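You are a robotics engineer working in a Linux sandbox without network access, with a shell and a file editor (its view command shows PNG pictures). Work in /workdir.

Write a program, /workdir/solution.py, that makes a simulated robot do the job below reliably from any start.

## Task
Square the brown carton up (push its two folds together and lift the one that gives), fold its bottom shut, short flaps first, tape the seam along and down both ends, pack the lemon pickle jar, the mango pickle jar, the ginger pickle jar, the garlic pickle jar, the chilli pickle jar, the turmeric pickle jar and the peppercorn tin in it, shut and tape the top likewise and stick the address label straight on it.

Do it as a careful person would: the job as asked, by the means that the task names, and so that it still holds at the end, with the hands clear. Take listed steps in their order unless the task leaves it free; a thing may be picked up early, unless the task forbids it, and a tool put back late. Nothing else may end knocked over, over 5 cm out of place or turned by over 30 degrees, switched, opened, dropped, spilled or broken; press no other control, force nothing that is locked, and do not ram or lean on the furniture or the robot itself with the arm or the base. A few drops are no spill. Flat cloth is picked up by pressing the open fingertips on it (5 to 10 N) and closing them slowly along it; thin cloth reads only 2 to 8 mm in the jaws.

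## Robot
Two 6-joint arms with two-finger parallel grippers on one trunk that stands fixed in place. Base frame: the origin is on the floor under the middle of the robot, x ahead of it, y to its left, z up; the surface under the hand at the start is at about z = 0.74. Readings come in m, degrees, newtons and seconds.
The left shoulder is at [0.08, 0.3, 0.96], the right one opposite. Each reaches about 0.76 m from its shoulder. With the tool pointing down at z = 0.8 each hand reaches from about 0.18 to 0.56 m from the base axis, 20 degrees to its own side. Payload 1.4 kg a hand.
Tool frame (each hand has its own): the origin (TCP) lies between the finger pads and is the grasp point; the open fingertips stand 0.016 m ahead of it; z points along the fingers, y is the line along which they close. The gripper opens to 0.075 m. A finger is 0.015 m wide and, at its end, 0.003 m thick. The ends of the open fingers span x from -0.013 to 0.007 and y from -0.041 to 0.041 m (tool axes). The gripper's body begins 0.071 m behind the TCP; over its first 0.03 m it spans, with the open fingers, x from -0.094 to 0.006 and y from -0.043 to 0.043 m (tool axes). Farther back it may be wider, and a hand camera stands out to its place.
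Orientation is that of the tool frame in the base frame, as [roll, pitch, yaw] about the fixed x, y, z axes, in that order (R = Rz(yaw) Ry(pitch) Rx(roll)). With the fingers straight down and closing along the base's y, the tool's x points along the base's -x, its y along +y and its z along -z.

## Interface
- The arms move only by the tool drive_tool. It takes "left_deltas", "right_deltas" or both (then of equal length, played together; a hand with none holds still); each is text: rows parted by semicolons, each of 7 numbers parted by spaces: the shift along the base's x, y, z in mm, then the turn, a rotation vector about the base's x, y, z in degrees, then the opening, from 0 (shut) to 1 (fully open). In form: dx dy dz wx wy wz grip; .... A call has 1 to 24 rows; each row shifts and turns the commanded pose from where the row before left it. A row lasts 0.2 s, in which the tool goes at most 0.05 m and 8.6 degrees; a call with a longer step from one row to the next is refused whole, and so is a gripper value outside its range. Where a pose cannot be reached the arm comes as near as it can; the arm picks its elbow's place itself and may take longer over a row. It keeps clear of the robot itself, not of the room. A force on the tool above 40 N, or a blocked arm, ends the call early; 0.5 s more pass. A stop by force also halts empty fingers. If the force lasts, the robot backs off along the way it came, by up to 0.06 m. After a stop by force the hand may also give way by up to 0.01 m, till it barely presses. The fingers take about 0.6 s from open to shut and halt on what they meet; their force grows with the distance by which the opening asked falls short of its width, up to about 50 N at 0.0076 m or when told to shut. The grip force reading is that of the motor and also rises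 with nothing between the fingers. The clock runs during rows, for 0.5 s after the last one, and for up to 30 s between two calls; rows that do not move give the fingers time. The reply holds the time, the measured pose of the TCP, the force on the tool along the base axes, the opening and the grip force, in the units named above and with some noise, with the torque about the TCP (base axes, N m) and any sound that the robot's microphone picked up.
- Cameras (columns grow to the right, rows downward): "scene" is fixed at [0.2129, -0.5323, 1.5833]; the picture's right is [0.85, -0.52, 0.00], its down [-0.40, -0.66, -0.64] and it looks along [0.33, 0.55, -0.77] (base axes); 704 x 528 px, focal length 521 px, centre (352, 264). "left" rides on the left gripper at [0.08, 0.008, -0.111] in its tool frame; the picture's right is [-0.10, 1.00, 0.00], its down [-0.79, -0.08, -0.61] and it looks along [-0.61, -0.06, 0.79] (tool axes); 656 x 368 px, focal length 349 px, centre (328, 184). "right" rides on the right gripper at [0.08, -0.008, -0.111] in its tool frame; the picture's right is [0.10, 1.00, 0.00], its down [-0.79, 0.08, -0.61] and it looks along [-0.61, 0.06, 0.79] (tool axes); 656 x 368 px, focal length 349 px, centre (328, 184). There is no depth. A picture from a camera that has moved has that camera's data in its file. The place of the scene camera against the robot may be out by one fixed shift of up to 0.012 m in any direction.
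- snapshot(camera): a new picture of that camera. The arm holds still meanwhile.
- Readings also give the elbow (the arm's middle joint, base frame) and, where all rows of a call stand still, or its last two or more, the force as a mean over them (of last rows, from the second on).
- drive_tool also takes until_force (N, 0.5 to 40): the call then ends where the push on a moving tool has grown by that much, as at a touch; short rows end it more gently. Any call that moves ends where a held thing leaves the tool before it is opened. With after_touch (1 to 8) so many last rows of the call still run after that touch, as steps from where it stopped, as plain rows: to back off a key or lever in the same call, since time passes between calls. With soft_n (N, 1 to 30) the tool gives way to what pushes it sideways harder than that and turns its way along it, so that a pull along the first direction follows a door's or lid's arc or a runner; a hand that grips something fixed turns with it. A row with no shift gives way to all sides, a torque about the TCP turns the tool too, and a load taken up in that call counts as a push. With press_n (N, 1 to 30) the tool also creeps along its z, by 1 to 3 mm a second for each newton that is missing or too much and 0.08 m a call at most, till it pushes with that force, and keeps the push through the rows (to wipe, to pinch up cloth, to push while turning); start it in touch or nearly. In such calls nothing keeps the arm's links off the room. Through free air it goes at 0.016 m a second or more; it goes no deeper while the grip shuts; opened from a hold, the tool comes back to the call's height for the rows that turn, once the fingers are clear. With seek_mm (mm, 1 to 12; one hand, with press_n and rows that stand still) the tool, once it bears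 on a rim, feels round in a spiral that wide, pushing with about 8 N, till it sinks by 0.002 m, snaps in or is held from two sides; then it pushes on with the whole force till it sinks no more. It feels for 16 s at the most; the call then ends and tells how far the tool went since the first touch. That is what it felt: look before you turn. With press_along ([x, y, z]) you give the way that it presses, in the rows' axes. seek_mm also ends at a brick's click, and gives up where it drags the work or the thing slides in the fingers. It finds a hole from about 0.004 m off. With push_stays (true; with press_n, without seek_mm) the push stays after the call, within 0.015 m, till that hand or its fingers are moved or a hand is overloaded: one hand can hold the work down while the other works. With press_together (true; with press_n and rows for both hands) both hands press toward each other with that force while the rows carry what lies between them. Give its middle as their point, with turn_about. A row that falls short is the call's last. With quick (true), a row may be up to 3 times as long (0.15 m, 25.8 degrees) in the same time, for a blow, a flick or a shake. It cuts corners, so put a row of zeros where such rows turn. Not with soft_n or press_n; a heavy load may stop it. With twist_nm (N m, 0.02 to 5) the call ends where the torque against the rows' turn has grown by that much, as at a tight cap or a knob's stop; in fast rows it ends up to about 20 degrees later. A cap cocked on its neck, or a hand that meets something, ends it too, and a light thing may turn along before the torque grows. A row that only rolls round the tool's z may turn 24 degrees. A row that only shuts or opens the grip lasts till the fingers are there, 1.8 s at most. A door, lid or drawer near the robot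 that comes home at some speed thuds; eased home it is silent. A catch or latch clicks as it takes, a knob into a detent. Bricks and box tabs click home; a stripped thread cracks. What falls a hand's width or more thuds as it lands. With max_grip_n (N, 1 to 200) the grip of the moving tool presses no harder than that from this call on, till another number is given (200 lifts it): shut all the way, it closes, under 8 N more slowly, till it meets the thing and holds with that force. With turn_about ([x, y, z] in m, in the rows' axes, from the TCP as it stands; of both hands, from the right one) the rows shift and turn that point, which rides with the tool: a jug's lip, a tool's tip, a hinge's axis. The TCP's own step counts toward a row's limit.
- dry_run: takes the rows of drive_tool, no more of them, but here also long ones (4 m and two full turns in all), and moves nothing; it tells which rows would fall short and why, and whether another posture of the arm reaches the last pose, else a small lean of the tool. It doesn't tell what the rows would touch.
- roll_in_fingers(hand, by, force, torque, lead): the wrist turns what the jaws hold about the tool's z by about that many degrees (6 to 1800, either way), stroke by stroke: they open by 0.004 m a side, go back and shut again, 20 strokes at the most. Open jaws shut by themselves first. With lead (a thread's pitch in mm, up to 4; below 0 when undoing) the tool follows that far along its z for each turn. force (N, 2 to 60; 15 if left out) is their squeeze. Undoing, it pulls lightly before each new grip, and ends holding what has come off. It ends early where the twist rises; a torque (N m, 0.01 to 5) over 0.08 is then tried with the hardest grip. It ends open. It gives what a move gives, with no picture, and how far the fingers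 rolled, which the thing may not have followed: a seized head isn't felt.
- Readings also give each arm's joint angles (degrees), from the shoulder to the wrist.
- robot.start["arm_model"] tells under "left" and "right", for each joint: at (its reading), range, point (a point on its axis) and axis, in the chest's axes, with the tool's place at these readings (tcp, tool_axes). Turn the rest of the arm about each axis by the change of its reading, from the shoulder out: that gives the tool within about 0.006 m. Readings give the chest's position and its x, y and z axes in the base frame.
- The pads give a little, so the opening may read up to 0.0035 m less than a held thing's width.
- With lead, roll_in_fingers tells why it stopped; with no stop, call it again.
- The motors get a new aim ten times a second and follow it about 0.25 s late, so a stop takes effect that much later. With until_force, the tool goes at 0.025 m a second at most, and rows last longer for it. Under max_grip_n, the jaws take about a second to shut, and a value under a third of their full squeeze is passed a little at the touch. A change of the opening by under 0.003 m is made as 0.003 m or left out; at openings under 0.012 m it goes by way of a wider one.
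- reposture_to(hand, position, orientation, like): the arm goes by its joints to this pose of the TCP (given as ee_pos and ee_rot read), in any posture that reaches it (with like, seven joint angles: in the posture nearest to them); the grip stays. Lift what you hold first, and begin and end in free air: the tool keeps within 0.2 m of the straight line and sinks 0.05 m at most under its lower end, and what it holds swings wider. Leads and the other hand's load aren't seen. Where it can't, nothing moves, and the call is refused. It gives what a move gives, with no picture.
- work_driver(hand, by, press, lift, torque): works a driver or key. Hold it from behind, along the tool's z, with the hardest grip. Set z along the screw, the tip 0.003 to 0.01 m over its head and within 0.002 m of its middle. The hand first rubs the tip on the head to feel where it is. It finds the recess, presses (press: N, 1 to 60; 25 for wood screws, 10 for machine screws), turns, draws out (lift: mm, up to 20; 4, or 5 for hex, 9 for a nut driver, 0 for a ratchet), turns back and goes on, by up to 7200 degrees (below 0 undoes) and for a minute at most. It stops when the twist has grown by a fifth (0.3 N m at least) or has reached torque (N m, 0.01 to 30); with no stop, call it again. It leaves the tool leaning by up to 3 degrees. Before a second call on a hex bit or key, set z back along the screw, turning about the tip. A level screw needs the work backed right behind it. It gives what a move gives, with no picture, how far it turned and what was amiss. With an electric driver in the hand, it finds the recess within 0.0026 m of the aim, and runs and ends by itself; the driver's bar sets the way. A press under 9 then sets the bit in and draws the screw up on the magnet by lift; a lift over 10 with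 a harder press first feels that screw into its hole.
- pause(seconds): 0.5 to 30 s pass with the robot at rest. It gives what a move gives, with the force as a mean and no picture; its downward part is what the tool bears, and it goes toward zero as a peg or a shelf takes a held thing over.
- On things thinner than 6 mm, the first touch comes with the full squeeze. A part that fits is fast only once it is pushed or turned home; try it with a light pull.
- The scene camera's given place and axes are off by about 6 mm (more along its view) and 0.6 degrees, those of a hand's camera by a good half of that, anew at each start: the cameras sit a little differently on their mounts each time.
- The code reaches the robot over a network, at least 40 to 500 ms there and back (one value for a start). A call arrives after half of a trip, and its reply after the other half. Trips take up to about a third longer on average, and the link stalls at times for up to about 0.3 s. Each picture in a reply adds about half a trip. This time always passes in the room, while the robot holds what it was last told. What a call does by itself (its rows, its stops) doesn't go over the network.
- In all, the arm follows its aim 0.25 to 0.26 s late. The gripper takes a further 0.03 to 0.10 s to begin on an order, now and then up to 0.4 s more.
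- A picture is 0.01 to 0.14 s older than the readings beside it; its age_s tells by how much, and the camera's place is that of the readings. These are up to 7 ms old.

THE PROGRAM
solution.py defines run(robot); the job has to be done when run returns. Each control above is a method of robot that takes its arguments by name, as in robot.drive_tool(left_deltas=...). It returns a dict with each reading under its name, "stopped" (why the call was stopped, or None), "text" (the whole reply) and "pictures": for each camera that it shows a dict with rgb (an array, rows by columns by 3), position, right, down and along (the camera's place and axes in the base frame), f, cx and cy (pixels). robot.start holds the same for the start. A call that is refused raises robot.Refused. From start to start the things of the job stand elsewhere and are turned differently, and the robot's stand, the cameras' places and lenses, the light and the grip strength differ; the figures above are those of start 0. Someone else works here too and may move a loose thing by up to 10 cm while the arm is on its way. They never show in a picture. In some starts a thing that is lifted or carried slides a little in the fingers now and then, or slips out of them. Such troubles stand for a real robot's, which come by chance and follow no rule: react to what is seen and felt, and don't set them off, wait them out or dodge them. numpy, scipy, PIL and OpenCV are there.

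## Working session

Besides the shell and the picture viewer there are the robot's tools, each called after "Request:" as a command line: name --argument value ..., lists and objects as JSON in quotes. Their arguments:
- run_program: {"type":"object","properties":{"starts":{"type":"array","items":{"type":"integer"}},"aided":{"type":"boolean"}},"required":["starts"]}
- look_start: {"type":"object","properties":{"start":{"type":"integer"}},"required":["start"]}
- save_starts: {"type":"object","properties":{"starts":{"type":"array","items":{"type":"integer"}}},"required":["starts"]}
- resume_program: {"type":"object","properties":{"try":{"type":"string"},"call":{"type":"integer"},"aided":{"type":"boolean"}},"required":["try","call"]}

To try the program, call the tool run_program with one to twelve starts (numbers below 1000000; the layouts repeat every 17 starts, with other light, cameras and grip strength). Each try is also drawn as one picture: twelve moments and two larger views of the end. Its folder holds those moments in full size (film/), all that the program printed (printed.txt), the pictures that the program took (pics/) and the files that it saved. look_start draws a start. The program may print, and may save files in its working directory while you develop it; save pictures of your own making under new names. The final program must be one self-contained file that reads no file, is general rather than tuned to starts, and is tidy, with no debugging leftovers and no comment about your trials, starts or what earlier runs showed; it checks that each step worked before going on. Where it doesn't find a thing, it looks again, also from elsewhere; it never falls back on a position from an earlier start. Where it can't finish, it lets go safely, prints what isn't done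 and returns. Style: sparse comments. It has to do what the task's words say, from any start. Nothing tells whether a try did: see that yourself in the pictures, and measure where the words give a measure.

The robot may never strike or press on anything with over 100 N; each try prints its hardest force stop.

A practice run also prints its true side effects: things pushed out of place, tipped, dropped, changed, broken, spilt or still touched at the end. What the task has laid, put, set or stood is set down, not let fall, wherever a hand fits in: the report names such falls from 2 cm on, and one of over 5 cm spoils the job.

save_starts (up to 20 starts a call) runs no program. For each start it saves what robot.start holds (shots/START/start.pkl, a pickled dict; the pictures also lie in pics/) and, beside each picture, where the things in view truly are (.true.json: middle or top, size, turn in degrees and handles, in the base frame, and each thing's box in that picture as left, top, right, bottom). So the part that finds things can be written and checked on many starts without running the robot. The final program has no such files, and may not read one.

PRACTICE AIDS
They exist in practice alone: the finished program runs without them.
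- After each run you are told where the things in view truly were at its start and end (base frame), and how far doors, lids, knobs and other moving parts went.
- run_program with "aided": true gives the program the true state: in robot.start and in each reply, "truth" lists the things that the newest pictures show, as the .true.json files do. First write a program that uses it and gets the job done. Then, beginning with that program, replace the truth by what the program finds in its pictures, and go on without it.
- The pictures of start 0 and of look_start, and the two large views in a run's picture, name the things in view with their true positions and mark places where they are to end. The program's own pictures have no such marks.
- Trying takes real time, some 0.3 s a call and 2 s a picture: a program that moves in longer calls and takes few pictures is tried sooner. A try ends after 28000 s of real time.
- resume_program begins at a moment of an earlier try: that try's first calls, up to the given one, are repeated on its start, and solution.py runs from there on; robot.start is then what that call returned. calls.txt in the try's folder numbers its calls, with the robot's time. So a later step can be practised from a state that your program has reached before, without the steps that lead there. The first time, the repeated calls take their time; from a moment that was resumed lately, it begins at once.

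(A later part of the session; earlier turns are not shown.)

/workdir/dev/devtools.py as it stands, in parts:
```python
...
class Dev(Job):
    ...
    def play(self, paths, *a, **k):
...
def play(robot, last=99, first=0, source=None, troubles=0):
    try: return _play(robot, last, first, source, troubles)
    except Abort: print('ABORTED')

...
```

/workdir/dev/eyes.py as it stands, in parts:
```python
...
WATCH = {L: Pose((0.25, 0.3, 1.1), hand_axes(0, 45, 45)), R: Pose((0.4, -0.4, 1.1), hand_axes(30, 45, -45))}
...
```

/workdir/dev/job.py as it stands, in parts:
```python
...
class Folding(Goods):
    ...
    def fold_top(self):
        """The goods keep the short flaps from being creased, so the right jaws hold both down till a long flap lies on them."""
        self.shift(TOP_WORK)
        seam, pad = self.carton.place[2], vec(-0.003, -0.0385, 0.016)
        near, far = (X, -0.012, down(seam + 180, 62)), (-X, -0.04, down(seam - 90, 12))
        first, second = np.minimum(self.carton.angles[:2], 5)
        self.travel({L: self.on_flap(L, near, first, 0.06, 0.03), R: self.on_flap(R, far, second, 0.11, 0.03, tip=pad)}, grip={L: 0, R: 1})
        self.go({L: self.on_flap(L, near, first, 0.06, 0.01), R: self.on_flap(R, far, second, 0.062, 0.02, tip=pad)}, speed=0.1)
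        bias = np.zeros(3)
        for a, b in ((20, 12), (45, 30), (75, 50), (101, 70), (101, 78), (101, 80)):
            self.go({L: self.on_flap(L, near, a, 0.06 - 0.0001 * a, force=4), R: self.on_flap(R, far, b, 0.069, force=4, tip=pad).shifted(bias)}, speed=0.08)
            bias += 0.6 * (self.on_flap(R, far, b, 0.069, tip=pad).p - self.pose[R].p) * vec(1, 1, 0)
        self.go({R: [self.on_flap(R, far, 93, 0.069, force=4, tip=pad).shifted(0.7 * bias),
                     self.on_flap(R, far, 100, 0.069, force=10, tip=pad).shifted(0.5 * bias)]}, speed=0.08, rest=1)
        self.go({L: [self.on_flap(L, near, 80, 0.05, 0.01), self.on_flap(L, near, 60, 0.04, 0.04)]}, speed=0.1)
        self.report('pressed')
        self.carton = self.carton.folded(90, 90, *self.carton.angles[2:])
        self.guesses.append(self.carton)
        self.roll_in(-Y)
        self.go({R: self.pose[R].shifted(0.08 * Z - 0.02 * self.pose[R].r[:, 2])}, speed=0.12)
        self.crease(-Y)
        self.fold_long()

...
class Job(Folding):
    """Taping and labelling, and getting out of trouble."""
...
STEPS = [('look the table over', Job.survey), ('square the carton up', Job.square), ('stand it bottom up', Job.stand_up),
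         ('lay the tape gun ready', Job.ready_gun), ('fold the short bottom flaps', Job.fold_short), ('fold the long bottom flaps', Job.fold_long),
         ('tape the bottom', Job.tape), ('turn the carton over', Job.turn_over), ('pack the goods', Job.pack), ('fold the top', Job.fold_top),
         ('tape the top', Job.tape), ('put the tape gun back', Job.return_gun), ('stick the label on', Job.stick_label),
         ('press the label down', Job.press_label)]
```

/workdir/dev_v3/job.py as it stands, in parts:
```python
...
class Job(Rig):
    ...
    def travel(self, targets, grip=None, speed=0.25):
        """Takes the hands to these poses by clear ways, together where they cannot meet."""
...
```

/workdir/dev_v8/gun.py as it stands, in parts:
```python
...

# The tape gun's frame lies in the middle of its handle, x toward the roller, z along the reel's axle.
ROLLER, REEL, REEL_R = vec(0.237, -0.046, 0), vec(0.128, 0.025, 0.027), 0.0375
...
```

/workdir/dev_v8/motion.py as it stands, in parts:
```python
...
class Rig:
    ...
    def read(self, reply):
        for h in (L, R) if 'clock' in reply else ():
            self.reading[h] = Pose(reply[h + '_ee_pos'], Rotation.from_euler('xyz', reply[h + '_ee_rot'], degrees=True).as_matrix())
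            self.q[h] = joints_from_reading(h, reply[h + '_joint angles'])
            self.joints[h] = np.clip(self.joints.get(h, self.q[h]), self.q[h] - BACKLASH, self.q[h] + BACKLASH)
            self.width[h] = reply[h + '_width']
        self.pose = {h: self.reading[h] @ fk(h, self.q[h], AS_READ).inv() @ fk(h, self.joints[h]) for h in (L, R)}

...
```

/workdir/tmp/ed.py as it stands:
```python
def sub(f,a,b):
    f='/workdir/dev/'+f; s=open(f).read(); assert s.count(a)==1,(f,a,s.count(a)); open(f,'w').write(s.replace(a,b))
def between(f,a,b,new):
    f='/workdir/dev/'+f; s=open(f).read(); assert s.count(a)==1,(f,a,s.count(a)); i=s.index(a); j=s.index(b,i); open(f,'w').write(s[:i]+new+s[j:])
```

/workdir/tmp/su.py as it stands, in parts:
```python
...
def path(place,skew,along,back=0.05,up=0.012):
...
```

Request:
resume_program --try "097_start11" --call 106 --aided true

```text
start 11: the program ran to its end; ended at 311 s after 100 calls; force stops 0; side effects: none; picture: runs/103_start11/film.png
truly, at the start (base frame, m): lemon pickle jar middle [0.309, 0.192, 0.775], turned -137.0 degrees; brown carton inside top [0.434, 0.013, 0.824], turned -101.0 degrees; mango pickle jar middle [0.397, 0.37, 0.775], turned -34.0 degrees; ginger pickle jar middle [0.48, 0.359, 0.775], turned 13.0 degrees; garlic pickle jar middle [0.606, 0.123, 0.775], turned -96.0 degrees; chilli pickle jar middle [0.637, -0.006, 0.775], turned 4.0 degrees; turmeric pickle jar middle [0.67, 0.308, 0.775], turned -163.0 degrees; peppercorn tin middle [0.465, 0.23, 0.766], turned 60.0 degrees; address label middle [0.646, -0.319, 0.815], turned -100.0 degrees; red tape gun middle [0.434, -0.42, 0.769], turned 0.0 degrees; brown carton left bottom flap middle [0.397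, 0.051, 0.748], turned to 0.0 degrees (shut 90.0, open 0.0); lemon half middle [0.435, -0.635, 0.757], turned -90.0 degrees; lemon coaster middle [0.435, -0.635, 0.743], turned -90.0 degrees; brown carton front bottom flap middle [0.388, 0.022, 0.742], turned to -0.0 degrees (shut 90.0, open 0.0); brown carton right bottom flap middle [0.357, -0.166, 0.745], turned to -0.0 degrees (shut 90.0, open 0.0); slatted press cage middle [0.345, -0.7, 0.768], turned -90.0 degrees
truly, at the end (base frame, m): lemon pickle jar middle [0.303, 0.1, 0.765], turned 177.0 degrees; brown carton inside top [0.434, 0.013, 0.823], turned -101.0 degrees; mango pickle jar middle [0.397, 0.37, 0.775], turned -34.0 degrees; ginger pickle jar middle [0.45, 0.345, 0.765], turned -60.0 degrees; garlic pickle jar middle [0.499, 0.402, 0.775], turned -120.0 degrees; chilli pickle jar middle [0.629, -0.005, 0.775], turned 4.0 degrees; turmeric pickle jar middle [0.67, 0.308, 0.775], turned -163.0 degrees; peppercorn tin middle [0.512, 0.202, 0.766], turned 58.0 degrees; address label middle [0.646, -0.319, 0.815], turned -100.0 degrees; red tape gun middle [0.434, -0.42, 0.769], turned 0.0 degrees; brown carton left bottom flap middle [0.397, 0.051, 0.748], turned to 0.0 degrees (shut 90.0, open 0.0); brown carton front bottom flap middle [0.388, 0.022, 0.742], turned to 0.0 degrees (shut 90.0, open 0.0); brown carton left wall middle [0.481, 0.035, 0.748], turned to 2.0 degrees (shut 90.0, open 0.0); brown carton left top flap middle [0.564, 0.02, 0.748], turned to 0.2 degrees (shut 90.0, open 0.0); brown carton right wall middle [0.44, -0.181, 0.745], turned to 2.0 degrees (shut 90.0, open 0.0); brown carton right bottom flap middle [0.357, -0.166, 0.745], turned to -0.0 degrees (shut 90.0,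 open 0.0)
truly, parts that move: brown carton left bottom flap turns from 90 (shut) to 0 (open) degrees: 0 at the start, 0 to 0 on the way, 0 at the end; brown carton front bottom flap turns from 90 (shut) to 0 (open) degrees: -0 at the start, -0 to -0 on the way, 0 at the end; brown carton right bottom flap turns from 90 (shut) to 0 (open) degrees: -0 at the start, -0 to -0 on the way, -0 at the end; brown carton left top flap turns from 90 (shut) to 0 (open) degrees: 0.2 at the start, 0.2 to 0.2 on the way, 0.2 at the end; brown carton front top flap turns from 90 (shut) to 0 (open) degrees: -0 at the start, -0 to -0 on the way, -0 at the end; brown carton left wall turns from 90 (shut) to 0 (open) degrees: 2 at the start, 2 to 2 on the way, 2 at the end; brown carton right wall turns from 90 (shut) to 0 (open) degrees: 2 at the start, 2 to 2 on the way, 2 at the end; brown carton right top flap turns from 90 (shut) to 0 (open) degrees: 0.2 at the start, 0.2 to 0.2 on the way, 0.2 at the end
```

```bash
cd /workdir; cut -c1-200 runs/103_start11/notes.txt
```

```text
== garlic pickle jar 112
#128 lying garlic merit 122 at [650, 146] lid 70 ERR [-1, -1] 1 tilt 90
#148 lying garlic merit 156 at [598, 166] lid 70 ERR [-3, -3] 0 tilt 90
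#177 lying garlic merit 173 at [410, 258] lid -100 ERR [1, -1] -4 tilt 90
garlic pickle jar {'name': 'garlic pickle jar', 'centre': [0.499, 0.402, 0.775], 'size': [0.05, 0.05, 0.07], 'yaw': -120.0, 'tilt': 0, 'foot_top_z': [0.74, 0.81]}
```

```bash
cd /workdir; cat dev/gun.py; cat >> dev/job.py <<'E'


def run(robot):
    job = Job(robot)
    for k, (_, step) in enumerate(STEPS):
        if not job.attempt(step):
            job.let_go()
            print('Not done: %s.' % ', '.join(what for what, _ in STEPS[k:]))
            return
    print('Done: the carton is packed, taped and labelled.')
E
cd tmp; python - <<'E'
from ed import *
between('job.py','    def attempt(self, step):','STEPS = [','''    def survives(self, action):
        try:
            action(self)
            return True
        except (Trouble, self.robot.Refused) as trouble:
            print('Trouble:', trouble)
            return False

    def attempt(self, step):
        for _ in range(5):
            if self.survives(step):
                return True
            self.survives(Job.recover)
        return False

    def let_go(self):
        self.survives(lambda job: job.travel(WATCH))


''')
E
cat > ../build.py <<'E'
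import re,sys
parts=[('kin','Geometry and the arms'),('shape','Keeping clear'),('motion','Moving'),('sight','Pictures'),('box','The carton and the label'),('gun','The tape gun'),('jars','The goods'),('eyes','Finding things'),('job','The job')]
head='''"""Squares up, tapes, packs and labels a brown carton with two soft arms and three cameras."""
import collections
import contextlib
import functools
import heapq
import itertools
import math
import re

import cv2
import numpy as np
from scipy import ndimage
from scipy.optimize import least_squares
from scipy.spatial.transform import Rotation
'''
out=head
for name,title in parts:
    s=open('/workdir/dev/%s.py'%name).read()
    s=re.sub(r'^(from \S+ import .*|import .*)\n','',s,flags=re.M)
    s=re.sub(r'\n    def report\(self, \*what\):\n        pass\n','',s)
    s=re.sub(r'^ *self\.report\(.*\n','',s,flags=re.M).strip()
    out+='\n\n# ---- %s ----\n\n%s\n'%(title,s)
compile(out,'solution.py','exec'); open(sys.argv[1] if sys.argv[1:] else '/workdir/solution.py','w').write(out); print(len(out.splitlines()),'lines, longest',max(map(len,out.splitlines())))
E
cd ..; python build.py tmp/built.py; python -m pyflakes tmp/built.py 2>&1 | head; cat > solution.py <<'E'
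import sys; sys.path.insert(0,'/workdir/dev')
from devtools import *
def run(robot): play(robot, troubles=3)
E
cp solution.py tmp/stub.py
```

```text
from box import *

# The tape gun's frame lies in the middle of its handle, x toward the roller, z along the reel's axle.
ROLLER, REEL, REEL_R = vec(0.237, -0.046, 0), vec(0.128, 0.025, 0.027), 0.0375
REEL_RIM = np.array([REEL + REEL_R * heading(a) for a in range(0, 360, 20)])
GUN_BALLS = np.array([(x, 0, 0, 0.022) for x in (-0.05, -0.015, 0.015, 0.05)] + [(*(REEL + 0.028 * heading(a))[:2], 0, 0.032) for a in range(0, 360, 60)]
                     + [(0.2, -0.015, 0, 0.03), (0.234, -0.033, 0.014, 0.016), (0.234, -0.033, -0.014, 0.016)])


def handle_grip(along, slant, camera, deep):
    return Pose((along, 0, -deep), tool_axes(rot(Y, -slant) @ -Z, camera))


# The tool in the gun's frame: to turn the gun on the table, to take it for taping, and as it then sits.
TURN_GRIP, TAPE_GRIP, HOLD = handle_grip(0.015, 0, -X, 0.008), handle_grip(0.05, 20, X, 0.008), handle_grip(0.05, 20, X, 0.003)


def gun_by_reel(x, y, yaw):
    return level(x, y, TABLE + 0.029, yaw) @ Pose(-REEL * vec(1, 1, 0))


def gun_solids(gun):
    """The red parts of the gun."""
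    return [gun @ corners((-0.06, 0.065), (-0.011, 0.011), (-0.017, 0.017)), gun @ REEL_RIM]


def held_solids(gun):
    """The handle and the roll of tape, which the right camera sees of the gun in the jaws."""
    roll = [REEL * vec(1, 1, 0) + 0.06 * heading(a) + z * Z for a in range(0, 360, 10) for z in (-0.024, 0.024)]
    return [gun @ corners((-0.06, 0.059), (-0.011, 0.011), (-0.017, 0.017)), gun @ np.array(roll)]


def gun_block(gun):
    return gun @ Pose((0.095, 0.01, 0)), vec(0.16, 0.07, 0.03)


def gun_at(point, travel, tilt):
    """The upright gun with its roller at a point, tilted forward along its travel."""
    r = rot(Z, travel) @ rot(Y, -tilt) @ np.column_stack([-Z, -X, Y])
    return Pose(point - r @ ROLLER, r)


def gun_command(gun, force=(0, 0, 0)):
    """The right tool's command that carries the gun at this pose, its roller pushing with the force."""
    q = ik(R, gun @ HOLD)[0]
    torque = jacobian(R, q, gun @ vec(0.115, 0.015, 0))[:3].T @ vec(0, 0, 4.0) + jacobian(R, q, gun @ ROLLER)[:3].T @ np.asarray(force, float)
    return fk(R, q + np.degrees(torque / STIFFNESS))
2047 lines, longest 174
python3.13: No module named pyflakes
```

Request:
run_program --starts '[2,3,4,5,6,7,9,10,11,13,14,15]' --aided true

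```text
start 2: the program ran to its end; ended at 916 s after 611 calls; force stops 0; side effects: none; picture: runs/104_start2/film.png
truly, at the start (base frame, m): brown carton middle [0.435, -0.07, 0.742], turned -90.0 degrees; lemon pickle jar middle [0.317, 0.129, 0.775], turned -117.0 degrees; brown carton inside top [0.393, -0.07, 0.823], turned -90.0 degrees; mango pickle jar middle [0.483, 0.282, 0.775], turned -104.0 degrees; ginger pickle jar middle [0.449, 0.101, 0.775], turned -111.0 degrees; garlic pickle jar middle [0.392, 0.271, 0.775], turned -17.0 degrees; chilli pickle jar middle [0.429, 0.181, 0.775], turned 22.0 degrees; turmeric pickle jar middle [0.296, 0.252, 0.775], turned 52.0 degrees; peppercorn tin middle [0.537, 0.171, 0.766], turned 158.0 degrees; address label middle [0.65, -0.41, 0.815], turned -90.0 degrees; brown carton left bottom flap middle [0.35, -0.04, 0.748], turned to 0.0 degrees (shut 90.0, open 0.0); brown carton front bottom flap middle [0.346, -0.07, 0.742], turned to 0.0 degrees (shut 90.0, open 0.0); brown carton left wall middle [0.435, -0.04, 0.748], turned to 2.0 degrees (shut 90.0, open 0.0); brown carton back bottom flap middle [0.346, -0.23, 0.751], turned to 0.0 degrees (shut 90.0, open 0.0); brown carton right bottom flap middle [0.35, -0.26, 0.745], turned to -0.0 degrees (shut 90.0, open 0.0); brown carton back wall middle [0.435, -0.23, 0.751], turned to 178.0 degrees (shut 90.0, open 0.0)
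truly, at the end (base frame, m): brown carton middle [0.397, -0.116, 0.79], turned 138.0 degrees; address label middle [0.421, -0.071, 0.84], turned -130.0 degrees; red tape gun middle [0.434, -0.476, 0.769], turned 0.0 degrees; brown carton front top flap middle [0.425, -0.085, 0.838], turned to 90.2 degrees (shut 90.0, open 0.0); brown carton left top flap middle [0.504, -0.102, 0.834], turned to 89.9 degrees (shut 90.0, open 0.0); label feeder middle [0.676, -0.41, 0.777], turned -90.0 degrees; brown carton right top flap middle [0.399, -0.006, 0.834], turned to 89.9 degrees (shut 90.0, open 0.0); brown carton right wall middle [0.368, 0.021, 0.79], turned to 89.0 degrees (shut 90.0, open 0.0); brown carton left wall middle [0.534, -0.129, 0.79], turned to 89.0 degrees (shut 90.0, open 0.0); lemon half middle [0.435, -0.685, 0.757], turned -90.0 degrees
truly, parts that move: brown carton left bottom flap turns from 90 (shut) to 0 (open) degrees: 0 at the start, -1.4 to 166.2 on the way, 89.7 at the end; brown carton front bottom flap turns from 90 (shut) to 0 (open) degrees: 0 at the start, -2.2 to 90.4 on the way, 90 at the end; brown carton left wall turns from 90 (shut) to 0 (open) degrees: 2 at the start, 2 to 135 on the way, 89 at the end; brown carton back bottom flap turns from 90 (shut) to 0 (open) degrees: 0 at the start, -13.8 to 90.4 on the way, 90 at the end; brown carton right bottom flap turns from 90 (shut) to 0 (open) degrees: -0 at the start, -0 to 168 on the way, 89.7 at the end; brown carton back wall turns from 90 (shut) to 0 (open) degrees: 178 at the start, 45 to 178 on the way, 91 at the end; brown carton left top flap turns from 90 (shut) to 0 (open) degrees: 0 at the start, -6.2 to 99.9 on the way, 89.9 at the end; brown carton front top flap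 turns from 90 (shut) to 0 (open) degrees: 0 at the start, -0.3 to 90.3 on the way, 90.2 at the end
done to press the label down

start 3: the program ran to its end; ended at 1027 s after 659 calls; force stops 0; side effects: none; picture: runs/104_start3/film.png
truly, at the start (base frame, m): brown carton middle [0.365, 0.053, 0.742], turned -57.0 degrees; lemon pickle jar middle [0.65, -0.012, 0.775], turned 153.0 degrees; brown carton inside top [0.33, 0.031, 0.823], turned -57.0 degrees; mango pickle jar middle [0.331, 0.281, 0.775], turned -77.0 degrees; ginger pickle jar middle [0.423, 0.238, 0.775], turned 60.0 degrees; garlic pickle jar middle [0.454, 0.375, 0.775], turned 16.0 degrees; chilli pickle jar middle [0.622, 0.294, 0.775], turned -133.0 degrees; turmeric pickle jar middle [0.539, 0.199, 0.775], turned 169.0 degrees; peppercorn tin middle [0.65, 0.205, 0.766], turned 170.0 degrees; address label middle [0.667, -0.34, 0.815], turned -90.0 degrees; brown carton front bottom flap middle [0.291, 0.005, 0.742], turned to 0.0 degrees (shut 90.0, open 0.0); brown carton left bottom flap middle [0.278, 0.033, 0.748], turned to 0.0 degrees (shut 90.0, open 0.0); brown carton back bottom flap middle [0.377, -0.129, 0.751], turned to 0.0 degrees (shut 90.0, open 0.0); brown carton left wall middle [0.349, 0.079, 0.748], turned to 2.0 degrees (shut 90.0, open 0.0); brown carton left top flap middle [0.421, 0.124, 0.748], turned to 0.0 degrees (shut 90.0, open 0.0); brown carton back wall middle [0.452, -0.081, 0.751], turned to 178.0 degrees (shut 90.0, open 0.0)
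truly, at the end (base frame, m): brown carton middle [0.409, -0.128, 0.79], turned 139.0 degrees; address label middle [0.43, -0.091, 0.84], turned -132.0 degrees; red tape gun middle [0.43, -0.374, 0.769], turned 1.0 degrees; lemon half middle [0.435, -0.585, 0.757], turned -90.0 degrees; brown carton front top flap middle [0.435, -0.097, 0.838], turned to 90.2 degrees (shut 90.0, open 0.0); lemon coaster middle [0.435, -0.585, 0.743], turned -90.0 degrees; brown carton left top flap middle [0.514, -0.112, 0.834], turned to 89.9 degrees (shut 90.0, open 0.0); slatted press cage middle [0.345, -0.65, 0.768], turned -90.0 degrees; brown carton left wall middle [0.546, -0.138, 0.79], turned to 88.9 degrees (shut 90.0, open 0.0); wooden plunger middle [0.525, -0.635, 0.765], turned -90.0 degrees; brown carton right top flap middle [0.407, -0.018, 0.834], turned to 89.9 degrees (shut 90.0, open 0.0); label feeder middle [0.693, -0.34, 0.777], turned -90.0 degrees; brown carton right wall middle [0.376, 0.008, 0.79], turned to 88.9 degrees (shut 90.0, open 0.0)
truly, parts that move: brown carton front bottom flap turns from 90 (shut) to 0 (open) degrees: 0 at the start, -7.3 to 90.3 on the way, 90 at the end; brown carton left bottom flap turns from 90 (shut) to 0 (open) degrees: 0 at the start, -1.1 to 164.7 on the way, 89.7 at the end; brown carton back bottom flap turns from 90 (shut) to 0 (open) degrees: 0 at the start, -16 to 90.4 on the way, 90 at the end; brown carton left wall turns from 90 (shut) to 0 (open) degrees: 2 at the start, 2 to 135 on the way, 88.9 at the end; brown carton left top flap turns from 90 (shut) to 0 (open) degrees: 0 at the start, -1.6 to 99.1 on the way, 89.9 at the end; brown carton back wall turns from 90 (shut) to 0 (open) degrees: 178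 at the start, 45 to 178 on the way, 91.1 at the end; brown carton front top flap turns from 90 (shut) to 0 (open) degrees: 0 at the start, -0.7 to 90.3 on the way, 90.2 at the end; brown carton back top flap turns from 90 (shut) to 0 (open) degrees: 0 at the start, 0 to 90.3 on the way, 90.1 at the end
Trouble: the carton does not stand as it should
Trouble: the carton does not stand as it should
done to press the label down

start 4: the program ran to its end; ended at 1197 s after 656 calls; force stops 0; side effects: none; picture: runs/104_start4/film.png
truly, at the start (base frame, m): brown carton middle [0.45, -0.048, 0.742], turned -97.0 degrees; lemon pickle jar middle [0.279, 0.247, 0.775], turned -104.0 degrees; brown carton inside top [0.408, -0.043, 0.824], turned -97.0 degrees; mango pickle jar middle [0.304, 0.142, 0.775], turned 66.0 degrees; ginger pickle jar middle [0.429, 0.197, 0.775], turned 83.0 degrees; garlic pickle jar middle [0.317, 0.38, 0.775], turned 171.0 degrees; chilli pickle jar middle [0.543, 0.16, 0.775], turned -97.0 degrees; turmeric pickle jar middle [0.534, 0.277, 0.775], turned 7.0 degrees; peppercorn tin middle [0.404, 0.283, 0.766], turned 45.0 degrees; address label middle [0.739, -0.323, 0.815], turned -100.0 degrees; brown carton front bottom flap middle [0.362, -0.038, 0.742], turned to -0.0 degrees (shut 90.0, open 0.0); brown carton left bottom flap middle [0.37, -0.008, 0.748], turned to 0.0 degrees (shut 90.0, open 0.0); brown carton back bottom flap middle [0.343, -0.196, 0.751], turned to 0.0 degrees (shut 90.0, open 0.0); brown carton right bottom flap middle [0.343, -0.227, 0.745], turned to -0.0 degrees (shut 90.0, open 0.0); brown carton left wall middle [0.454, -0.018, 0.748], turned to 2.0 degrees (shut 90.0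, open 0.0); brown carton back wall middle [0.431, -0.207, 0.751], turned to 178.0 degrees (shut 90.0, open 0.0)
truly, at the end (base frame, m): brown carton middle [0.397, -0.115, 0.79], turned 138.0 degrees; address label middle [0.413, -0.069, 0.84], turned -133.0 degrees; red tape gun middle [0.431, -0.424, 0.769], turned 0.0 degrees; brown carton front top flap middle [0.424, -0.084, 0.838], turned to 90.2 degrees (shut 90.0, open 0.0); brown carton left top flap middle [0.503, -0.1, 0.834], turned to 89.9 degrees (shut 90.0, open 0.0); lemon half middle [0.435, -0.635, 0.757], turned -90.0 degrees; lemon coaster middle [0.435, -0.635, 0.743], turned -90.0 degrees; brown carton right top flap middle [0.397, -0.005, 0.834], turned to 89.9 degrees (shut 90.0, open 0.0); brown carton left wall middle [0.534, -0.127, 0.79], turned to 88.9 degrees (shut 90.0, open 0.0); brown carton right wall middle [0.367, 0.022, 0.79], turned to 88.9 degrees (shut 90.0, open 0.0); slatted press cage middle [0.345, -0.7, 0.768], turned -90.0 degrees
truly, parts that move: brown carton front bottom flap turns from 90 (shut) to 0 (open) degrees: -0 at the start, -1.9 to 90.4 on the way, 90 at the end; brown carton left bottom flap turns from 90 (shut) to 0 (open) degrees: 0 at the start, -0.1 to 165.8 on the way, 89.7 at the end; brown carton back bottom flap turns from 90 (shut) to 0 (open) degrees: 0 at the start, -11.9 to 90.4 on the way, 90 at the end; brown carton right bottom flap turns from 90 (shut) to 0 (open) degrees: -0 at the start, -0 to 167.2 on the way, 89.7 at the end; brown carton left wall turns from 90 (shut) to 0 (open) degrees: 2 at the start, 2 to 135 on the way, 88.9 at the end; brown carton back wall turns from 90 (shut) to 0 (open) degrees: 178 at the start,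 45 to 178 on the way, 91.1 at the end; brown carton left top flap turns from 90 (shut) to 0 (open) degrees: 0 at the start, -3.9 to 99.3 on the way, 89.9 at the end; brown carton front top flap turns from 90 (shut) to 0 (open) degrees: -0 at the start, -0.9 to 90.3 on the way, 90.2 at the end
Trouble: the tape does not catch on the carton
done to press the label down

start 5: the program ran to its end; ended at 1265 s after 738 calls; force stops 0; side effects: none; picture: runs/104_start5/film.png
truly, at the start (base frame, m): brown carton middle [0.403, 0.038, 0.742], turned -69.0 degrees; lemon pickle jar middle [0.436, 0.296, 0.775], turned 19.0 degrees; brown carton inside top [0.363, 0.023, 0.823], turned -69.0 degrees; mango pickle jar middle [0.353, 0.232, 0.775], turned -27.0 degrees; ginger pickle jar middle [0.298, 0.366, 0.775], turned 144.0 degrees; garlic pickle jar middle [0.646, 0.294, 0.775], turned 17.0 degrees; chilli pickle jar middle [0.469, 0.209, 0.775], turned -118.0 degrees; turmeric pickle jar middle [0.403, 0.408, 0.775], turned -31.0 degrees; peppercorn tin middle [0.62, 0.145, 0.766], turned -84.0 degrees; address label middle [0.678, -0.339, 0.815], turned -119.0 degrees; brown carton left bottom flap middle [0.313, 0.035, 0.748], turned to 0.0 degrees (shut 90.0, open 0.0); brown carton front bottom flap middle [0.32, 0.006, 0.742], turned to 0.0 degrees (shut 90.0, open 0.0); brown carton left wall middle [0.392, 0.066, 0.748], turned to 2.0 degrees (shut 90.0, open 0.0); brown carton back bottom flap middle [0.378, -0.143, 0.751], turned to 0.0 degrees (shut 90.0, open 0.0); brown carton right bottom flap middle [0.393, -0.17, 0.745], turned to -0.0 degrees (shut 90.0, open 0.0); brown carton back wall middle [0.461, -0.111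, 0.751], turned to 178.0 degrees (shut 90.0, open 0.0)
truly, at the end (base frame, m): brown carton middle [0.398, -0.121, 0.79], turned 137.0 degrees; address label middle [0.42, -0.075, 0.84], turned -133.0 degrees; red tape gun middle [0.425, -0.376, 0.769], turned 1.0 degrees; lemon half middle [0.435, -0.585, 0.757], turned -90.0 degrees; brown carton front top flap middle [0.426, -0.092, 0.838], turned to 90.2 degrees (shut 90.0, open 0.0); brown carton left top flap middle [0.504, -0.11, 0.834], turned to 89.9 degrees (shut 90.0, open 0.0); lemon coaster middle [0.435, -0.585, 0.743], turned -90.0 degrees; slatted press cage middle [0.345, -0.65, 0.768], turned -90.0 degrees; brown carton left wall middle [0.534, -0.138, 0.79], turned to 88.9 degrees (shut 90.0, open 0.0); wooden plunger middle [0.525, -0.635, 0.765], turned -90.0 degrees; brown carton right top flap middle [0.402, -0.012, 0.834], turned to 89.9 degrees (shut 90.0, open 0.0); brown carton right wall middle [0.372, 0.016, 0.79], turned to 88.9 degrees (shut 90.0, open 0.0); label feeder middle [0.701, -0.351, 0.777], turned -119.0 degrees
truly, parts that move: brown carton left bottom flap turns from 90 (shut) to 0 (open) degrees: 0 at the start, -1.5 to 165.4 on the way, 89.9 at the end; brown carton front bottom flap turns from 90 (shut) to 0 (open) degrees: 0 at the start, -6.4 to 90.4 on the way, 90 at the end; brown carton left wall turns from 90 (shut) to 0 (open) degrees: 2 at the start, 2 to 135 on the way, 88.9 at the end; brown carton back bottom flap turns from 90 (shut) to 0 (open) degrees: 0 at the start, -16.4 to 90.5 on the way, 90 at the end; brown carton right bottom flap turns from 90 (shut) to 0 (open) degrees: -0 at the start, -0.1 to 169.9 on the way, 89.7 at the end; brown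 carton back wall turns from 90 (shut) to 0 (open) degrees: 178 at the start, 45 to 178 on the way, 91.1 at the end; brown carton left top flap turns from 90 (shut) to 0 (open) degrees: 0 at the start, -2.1 to 100.2 on the way, 89.9 at the end; brown carton front top flap turns from 90 (shut) to 0 (open) degrees: 0 at the start, -0.8 to 90.3 on the way, 90.2 at the end
Trouble: the controller broke the call off; the robot may have moved
done to press the label down

start 6: the program ran to its end; ended at 1136 s after 662 calls; force stops 1, the hardest at 40 N; side effects: pc carton back top is still touched; pc carton front top is still touched; pc gun is still touched; picture: runs/104_start6/film.png
truly, at the start (base frame, m): brown carton middle [0.435, 0.03, 0.742], turned -90.0 degrees; lemon pickle jar middle [0.26, 0.24, 0.775], turned -124.0 degrees; brown carton inside top [0.393, 0.03, 0.823], turned -90.0 degrees; mango pickle jar middle [0.376, 0.186, 0.775], turned -51.0 degrees; ginger pickle jar middle [0.609, 0.344, 0.775], turned -44.0 degrees; garlic pickle jar middle [0.402, 0.403, 0.775], turned 85.0 degrees; chilli pickle jar middle [0.565, 0.22, 0.775], turned 149.0 degrees; turmeric pickle jar middle [0.604, 0.131, 0.775], turned -24.0 degrees; peppercorn tin middle [0.643, 0.263, 0.766], turned 78.0 degrees; address label middle [0.65, -0.31, 0.815], turned -90.0 degrees; brown carton back bottom flap middle [0.346, -0.13, 0.751], turned to 0.0 degrees (shut 90.0, open 0.0); brown carton front bottom flap middle [0.346, 0.03, 0.742], turned to 0.0 degrees (shut 90.0, open 0.0); brown carton left bottom flap middle [0.35, 0.06, 0.748], turned to 0.0 degrees (shut 90.0, open 0.0); brown carton right bottom flap middle [0.35, -0.16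, 0.745], turned to -0.0 degrees (shut 90.0, open 0.0); brown carton back wall middle [0.435, -0.13, 0.751], turned to 178.0 degrees (shut 90.0, open 0.0); brown carton left wall middle [0.435, 0.06, 0.748], turned to 2.0 degrees (shut 90.0, open 0.0)
truly, at the end (base frame, m): brown carton middle [0.4, -0.13, 0.79], turned 139.0 degrees; lemon pickle jar middle [0.501, -0.115, 0.782], turned -96.0 degrees; address label middle [0.65, -0.31, 0.815], turned -90.0 degrees; brown carton right top flap middle [0.4, -0.02, 0.834], turned to 90.0 degrees (shut 90.0, open 0.0); brown carton right wall middle [0.369, 0.006, 0.79], turned to 88.9 degrees (shut 90.0, open 0.0); red tape gun middle [0.589, -0.223, 0.961], turned -143.0 degrees; brown carton front top flap middle [0.427, -0.1, 0.838], turned to 90.3 degrees (shut 90.0, open 0.0); brown carton back top flap middle [0.479, -0.036, 0.838], turned to 90.3 degrees (shut 90.0, open 0.0); brown carton back wall middle [0.506, -0.006, 0.79], turned to 91.1 degrees (shut 90.0, open 0.0); brown carton left top flap middle [0.506, -0.116, 0.834], turned to 90.0 degrees (shut 90.0, open 0.0); brown carton left wall middle [0.537, -0.142, 0.79], turned to 88.9 degrees (shut 90.0, open 0.0); label feeder middle [0.676, -0.31, 0.777], turned -90.0 degrees; carton leaflet middle [0.784, 0.03, 0.873], turned -90.0 degrees
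truly, parts that move: brown carton back bottom flap turns from 90 (shut) to 0 (open) degrees: 0 at the start, -13.9 to 90.4 on the way, 90 at the end; brown carton front bottom flap turns from 90 (shut) to 0 (open) degrees: 0 at the start, -1.4 to 90.4 on the way, 90 at the end; brown carton left bottom flap turns from 90 (shut) to 0 (open) degrees: 0 at the start, -2.1 to 165.6 on the way, 89.7 at the end; brown carton right bottom flap turns from 90 (shut) to 0 (open) degrees: -0 at the start, -0 to 168.9 on the way, 89.7 at the end; brown carton back wall turns from 90 (shut) to 0 (open) degrees: 178 at the start, 45 to 178 on the way, 91.1 at the end; brown carton left wall turns from 90 (shut) to 0 (open) degrees: 2 at the start, 2 to 135 on the way, 88.9 at the end; brown carton left top flap turns from 90 (shut) to 0 (open) degrees: 0 at the start, -1.6 to 98.7 on the way, 90 at the end; brown carton right wall turns from 90 (shut) to 0 (open) degrees: 2 at the start, 2 to 135 on the way, 88.9 at the end
Trouble: the tape does not catch on the carton
Trouble: stopped in row 1 (left hand): the force on the tool passed its limit at 40 N (the readings are from after the stop); the commanded pose is now the measured one
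Trouble: the tape does not catch on the carton
ABORTED

start 7: the program ran to its end; ended at 1184 s after 683 calls; force stops 0; side effects: none; picture: runs/104_start7/film.png
truly, at the start (base frame, m): brown carton middle [0.354, 0.014, 0.742], turned -97.0 degrees; lemon pickle jar middle [0.316, 0.182, 0.775], turned 49.0 degrees; brown carton inside top [0.312, 0.019, 0.823], turned -97.0 degrees; mango pickle jar middle [0.218, 0.178, 0.775], turned 94.0 degrees; ginger pickle jar middle [0.571, 0.338, 0.775], turned 62.0 degrees; garlic pickle jar middle [0.319, 0.27, 0.775], turned -85.0 degrees; chilli pickle jar middle [0.578, 0.046, 0.775], turned 136.0 degrees; turmeric pickle jar middle [0.425, 0.223, 0.775], turned 19.0 degrees; peppercorn tin middle [0.557, -0.058, 0.766], turned 88.0 degrees; address label middle [0.686, -0.374, 0.815], turned -72.0 degrees; brown carton back bottom flap middle [0.247, -0.134, 0.751], turned to 0.0 degrees (shut 90.0, open 0.0); brown carton back wall middle [0.335, -0.145, 0.751], turned to 178.0 degrees (shut 90.0, open 0.0); brown carton right bottom flap middle [0.247, -0.165, 0.745], turned to -0.0 degrees (shut 90.0, open 0.0); brown carton front bottom flap middle [0.265, 0.025, 0.742], turned to 0.0 degrees (shut 90.0, open 0.0); brown carton left bottom flap middle [0.273, 0.054, 0.748], turned to 0.0 degrees (shut 90.0, open 0.0); brown carton right wall middle [0.331, -0.175, 0.745], turned to 2.0 degrees (shut 90.0, open 0.0)
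truly, at the end (base frame, m): brown carton middle [0.401, -0.137, 0.79], turned 139.0 degrees; address label middle [0.42, -0.091, 0.84], turned -131.0 degrees; red tape gun middle [0.38, -0.423, 0.769], turned 0.0 degrees; brown carton front top flap middle [0.428, -0.107, 0.838], turned to 90.2 degrees (shut 90.0, open 0.0); brown carton left top flap middle [0.507, -0.121, 0.834], turned to 89.9 degrees (shut 90.0, open 0.0); lemon half middle [0.385, -0.635, 0.757], turned -90.0 degrees; lemon coaster middle [0.385, -0.635, 0.743], turned -90.0 degrees; brown carton left wall middle [0.539, -0.147, 0.79], turned to 88.9 degrees (shut 90.0, open 0.0); brown carton right top flap middle [0.4, -0.027, 0.834], turned to 89.9 degrees (shut 90.0, open 0.0); brown carton right wall middle [0.369, -0.001, 0.79], turned to 88.9 degrees (shut 90.0, open 0.0)
truly, parts that move: brown carton back bottom flap turns from 90 (shut) to 0 (open) degrees: 0 at the start, -19.3 to 90.4 on the way, 90 at the end; brown carton back wall turns from 90 (shut) to 0 (open) degrees: 178 at the start, 45 to 178 on the way, 91.1 at the end; brown carton right bottom flap turns from 90 (shut) to 0 (open) degrees: -0 at the start, -0 to 169.8 on the way, 89.7 at the end; brown carton front bottom flap turns from 90 (shut) to 0 (open) degrees: 0 at the start, -6.3 to 90.3 on the way, 90 at the end; brown carton left bottom flap turns from 90 (shut) to 0 (open) degrees: 0 at the start, -1.5 to 165 on the way, 89.7 at the end; brown carton right wall turns from 90 (shut) to 0 (open) degrees: 2 at the start, 2 to 135 on the way, 88.9 at the end; brown carton left top flap turns from 90 (shut) to 0 (open) degrees: 0 at the start, -5 to 99 on the way, 89.9 at the end; brown carton front top flap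 turns from 90 (shut) to 0 (open) degrees: 0 at the start, -1 to 90.3 on the way, 90.2 at the end
Trouble: the tape does not catch on the carton
done to press the label down

start 9: the program ran to its end; ended at 1028 s after 678 calls; force stops 0; side effects: none; picture: runs/104_start9/film.png
truly, at the start (base frame, m): brown carton middle [0.435, 0.03, 0.742], turned -90.0 degrees; lemon pickle jar middle [0.304, 0.19, 0.775], turned 159.0 degrees; brown carton inside top [0.393, 0.03, 0.823], turned -90.0 degrees; mango pickle jar middle [0.59, 0.232, 0.775], turned -38.0 degrees; ginger pickle jar middle [0.498, 0.222, 0.775], turned 166.0 degrees; garlic pickle jar middle [0.527, 0.393, 0.775], turned 61.0 degrees; chilli pickle jar middle [0.62, 0.017, 0.775], turned 95.0 degrees; turmeric pickle jar middle [0.489, 0.304, 0.775], turned -109.0 degrees; peppercorn tin middle [0.64, -0.089, 0.766], turned -167.0 degrees; address label middle [0.65, -0.31, 0.815], turned -90.0 degrees; brown carton back bottom flap middle [0.346, -0.13, 0.751], turned to 0.0 degrees (shut 90.0, open 0.0); brown carton right bottom flap middle [0.35, -0.16, 0.745], turned to -0.0 degrees (shut 90.0, open 0.0); brown carton front bottom flap middle [0.346, 0.03, 0.742], turned to 0.0 degrees (shut 90.0, open 0.0); brown carton left bottom flap middle [0.35, 0.06, 0.748], turned to 0.0 degrees (shut 90.0, open 0.0); brown carton back wall middle [0.435, -0.13, 0.751], turned to 178.0 degrees (shut 90.0, open 0.0); brown carton right wall middle [0.435, -0.16, 0.745], turned to 2.0 degrees (shut 90.0, open 0.0)
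truly, at the end (base frame, m): brown carton middle [0.406, -0.125, 0.79], turned 138.0 degrees; address label middle [0.423, -0.08, 0.84], turned -135.0 degrees; red tape gun middle [0.426, -0.374, 0.769], turned 1.0 degrees; lemon half middle [0.435, -0.585, 0.757], turned -90.0 degrees; brown carton front top flap middle [0.433, -0.095, 0.838], turned to 90.2 degrees (shut 90.0, open 0.0); lemon coaster middle [0.435, -0.585, 0.743], turned -90.0 degrees; brown carton left top flap middle [0.512, -0.111, 0.834], turned to 89.9 degrees (shut 90.0, open 0.0); brown carton left wall middle [0.543, -0.137, 0.79], turned to 89.0 degrees (shut 90.0, open 0.0); label feeder middle [0.676, -0.31, 0.777], turned -90.0 degrees; wooden plunger middle [0.525, -0.635, 0.765], turned -90.0 degrees; brown carton right top flap middle [0.406, -0.015, 0.834], turned to 89.9 degrees (shut 90.0, open 0.0); brown carton right wall middle [0.376, 0.011, 0.79], turned to 89.0 degrees (shut 90.0, open 0.0)
truly, parts that move: brown carton back bottom flap turns from 90 (shut) to 0 (open) degrees: 0 at the start, -13.9 to 90.4 on the way, 90.1 at the end; brown carton right bottom flap turns from 90 (shut) to 0 (open) degrees: -0 at the start, -0 to 168.4 on the way, 89.7 at the end; brown carton front bottom flap turns from 90 (shut) to 0 (open) degrees: 0 at the start, -0.3 to 90.4 on the way, 90 at the end; brown carton left bottom flap turns from 90 (shut) to 0 (open) degrees: 0 at the start, -0.6 to 166.6 on the way, 89.7 at the end; brown carton back wall turns from 90 (shut) to 0 (open) degrees: 178 at the start, 45 to 178 on the way, 91 at the end; brown carton right wall turns from 90 (shut) to 0 (open) degrees: 2 at the start, 2 to 135 on the way, 89 at the end; brown carton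 left wall turns from 90 (shut) to 0 (open) degrees: 2 at the start, 2 to 135 on the way, 89 at the end; brown carton left top flap turns from 90 (shut) to 0 (open) degrees: 0 at the start, -1.9 to 99.1 on the way, 89.9 at the end
done to press the label down

start 10: the program ran to its end; ended at 1043 s after 655 calls; force stops 0; side effects: pc tin is still touched; picture: runs/104_start10/film.png
truly, at the start (base frame, m): brown carton middle [0.448, -0.029, 0.742], turned -95.0 degrees; lemon pickle jar middle [0.443, 0.16, 0.775], turned 143.0 degrees; brown carton inside top [0.406, -0.025, 0.824], turned -95.0 degrees; mango pickle jar middle [0.489, 0.275, 0.775], turned -7.0 degrees; ginger pickle jar middle [0.44, 0.367, 0.775], turned 1.0 degrees; garlic pickle jar middle [0.336, 0.128, 0.775], turned 93.0 degrees; chilli pickle jar middle [0.6, 0.269, 0.775], turned -77.0 degrees; turmeric pickle jar middle [0.584, 0.193, 0.775], turned -83.0 degrees; peppercorn tin middle [0.688, 0.247, 0.766], turned 61.0 degrees; address label middle [0.72, -0.395, 0.815], turned -77.0 degrees; brown carton back bottom flap middle [0.345, -0.179, 0.751], turned to 0.0 degrees (shut 90.0, open 0.0); brown carton front bottom flap middle [0.36, -0.02, 0.742], turned to -0.0 degrees (shut 90.0, open 0.0); brown carton left bottom flap middle [0.366, 0.009, 0.748], turned to 0.0 degrees (shut 90.0, open 0.0); brown carton right bottom flap middle [0.346, -0.21, 0.745], turned to -0.0 degrees (shut 90.0, open 0.0); brown carton back wall middle [0.433, -0.188, 0.751], turned to 178.0 degrees (shut 90.0, open 0.0); brown carton left wall middle [0.451, 0.001, 0.748], turned to 2.0 degrees (shut 90.0, open 0.0)
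truly, at the end (base frame, m): brown carton middle [0.337, -0.033, 0.79], turned 142.0 degrees; lemon pickle jar middle [0.443, 0.001, 0.782], turned 124.0 degrees; brown carton inside top [0.388, 0.031, 0.748], turned 142.0 degrees; ginger pickle jar middle [0.379, 0.028, 0.769], turned 34.0 degrees; garlic pickle jar middle [0.448, 0.051, 0.782], turned 10.0 degrees; peppercorn tin middle [0.38, 0.037, 0.964], turned 61.0 degrees; address label middle [0.72, -0.395, 0.815], turned -77.0 degrees; brown carton back top flap middle [0.432, 0.099, 0.879], turned to 1.1 degrees (shut 90.0, open 0.0); brown carton front top flap middle [0.337, -0.033, 0.879], turned to -0.0 degrees (shut 90.0, open 0.0); brown carton right top flap middle [0.296, 0.103, 0.875], turned to -1.2 degrees (shut 90.0, open 0.0); brown carton left top flap middle [0.474, -0.036, 0.875], turned to -1.3 degrees (shut 90.0, open 0.0); brown carton back wall middle [0.433, 0.1, 0.79], turned to 92.4 degrees (shut 90.0, open 0.0); brown carton left wall middle [0.473, -0.036, 0.79], turned to 87.6 degrees (shut 90.0, open 0.0); brown carton back bottom flap middle [0.408, 0.068, 0.742], turned to 90.0 degrees (shut 90.0, open 0.0); brown carton front bottom flap middle [0.362, -0.001, 0.742], turned to 90.0 degrees (shut 90.0, open 0.0); brown carton left bottom flap middle [0.44, -0.012, 0.745], turned to 89.7 degrees (shut 90.0, open 0.0)
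truly, parts that move: brown carton back bottom flap turns from 90 (shut) to 0 (open) degrees: 0 at the start, -11.2 to 90.4 on the way, 90 at the end; brown carton front bottom flap turns from 90 (shut) to 0 (open) degrees: -0 at the start, -1.1 to 90.4 on the way, 90 at the end; brown carton left bottom flap turns from 90 (shut) to 0 (open) degrees: 0 at the start, -2.7 to 165.2 on the way, 89.7 at the end; brown carton right bottom flap turns from 90 (shut) to 0 (open) degrees: -0 at the start, -0 to 168.5 on the way, 89.7 at the end; brown carton back wall turns from 90 (shut) to 0 (open) degrees: 178 at the start, 45 to 178 on the way, 92.4 at the end; brown carton left wall turns from 90 (shut) to 0 (open) degrees: 2 at the start, 2 to 135 on the way, 87.6 at the end; brown carton left top flap turns from 90 (shut) to 0 (open) degrees: 0 at the start, -1.9 to 2.9 on the way, -1.3 at the end; brown carton front top flap turns from 90 (shut) to 0 (open) degrees: -0 at the start, -0.6 to 1.1 on the way, -0 at the end
Trouble: the peppercorn tin does not reach the floor of the carton
Trouble: the peppercorn tin does not reach the floor of the carton
Trouble: the peppercorn tin does not reach the floor of the carton
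ABORTED

start 11: the program ran to its end; ended at 1062 s after 713 calls; force stops 0; side effects: none; picture: runs/104_start11/film.png
truly, at the start (base frame, m): lemon pickle jar middle [0.309, 0.192, 0.775], turned -137.0 degrees; brown carton inside top [0.434, 0.013, 0.824], turned -101.0 degrees; mango pickle jar middle [0.397, 0.37, 0.775], turned -34.0 degrees; ginger pickle jar middle [0.48, 0.359, 0.775], turned 13.0 degrees; garlic pickle jar middle [0.606, 0.123, 0.775], turned -96.0 degrees; chilli pickle jar middle [0.637, -0.006, 0.775], turned 4.0 degrees; turmeric pickle jar middle [0.67, 0.308, 0.775], turned -163.0 degrees; peppercorn tin middle [0.465, 0.23, 0.766], turned 60.0 degrees; address label middle [0.646, -0.319, 0.815], turned -100.0 degrees; red tape gun middle [0.434, -0.42, 0.769], turned 0.0 degrees; brown carton left bottom flap middle [0.397, 0.051, 0.748], turned to 0.0 degrees (shut 90.0, open 0.0); lemon half middle [0.435, -0.635, 0.757], turned -90.0 degrees; lemon coaster middle [0.435, -0.635, 0.743], turned -90.0 degrees; brown carton front bottom flap middle [0.388, 0.022, 0.742], turned to -0.0 degrees (shut 90.0, open 0.0); brown carton right bottom flap middle [0.357, -0.166, 0.745], turned to -0.0 degrees (shut 90.0, open 0.0); slatted press cage middle [0.345, -0.7, 0.768], turned -90.0 degrees
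truly, at the end (base frame, m): brown carton middle [0.4, -0.118, 0.79], turned 137.0 degrees; address label middle [0.42, -0.072, 0.84], turned -131.0 degrees; red tape gun middle [0.429, -0.421, 0.769], turned 0.0 degrees; brown carton front top flap middle [0.427, -0.088, 0.838], turned to 90.2 degrees (shut 90.0, open 0.0); brown carton left top flap middle [0.506, -0.105, 0.834], turned to 89.9 degrees (shut 90.0, open 0.0); lemon half middle [0.435, -0.635, 0.757], turned -90.0 degrees; lemon coaster middle [0.435, -0.635, 0.743], turned -90.0 degrees; brown carton left wall middle [0.536, -0.132, 0.79], turned to 89.0 degrees (shut 90.0, open 0.0); label feeder middle [0.671, -0.323, 0.777], turned -100.0 degrees; brown carton right top flap middle [0.402, -0.008, 0.834], turned to 89.9 degrees (shut 90.0, open 0.0); brown carton right wall middle [0.372, 0.019, 0.79], turned to 89.0 degrees (shut 90.0, open 0.0)
truly, parts that move: brown carton left bottom flap turns from 90 (shut) to 0 (open) degrees: 0 at the start, -1.9 to 165.9 on the way, 89.8 at the end; brown carton front bottom flap turns from 90 (shut) to 0 (open) degrees: -0 at the start, -3.2 to 90.4 on the way, 90 at the end; brown carton right bottom flap turns from 90 (shut) to 0 (open) degrees: -0 at the start, -0 to 170.6 on the way, 89.7 at the end; brown carton left wall turns from 90 (shut) to 0 (open) degrees: 2 at the start, 2 to 135 on the way, 89 at the end; brown carton back bottom flap turns from 90 (shut) to 0 (open) degrees: 0 at the start, -9.7 to 90.4 on the way, 90 at the end; brown carton back wall turns from 90 (shut) to 0 (open) degrees: 178 at the start, 45 to 178 on the way, 91 at the end; brown carton left top flap turns from 90 (shut) to 0 (open) degrees: 0 at the start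, -4.1 to 99.1 on the way, 89.9 at the end; brown carton front top flap turns from 90 (shut) to 0 (open) degrees: -0 at the start, -0.7 to 90.3 on the way, 90.2 at the end
done to press the label down

start 13: the program ran to its end; ended at 1334 s after 770 calls; force stops 1, the hardest at 40 N; side effects: none; picture: runs/104_start13/film.png
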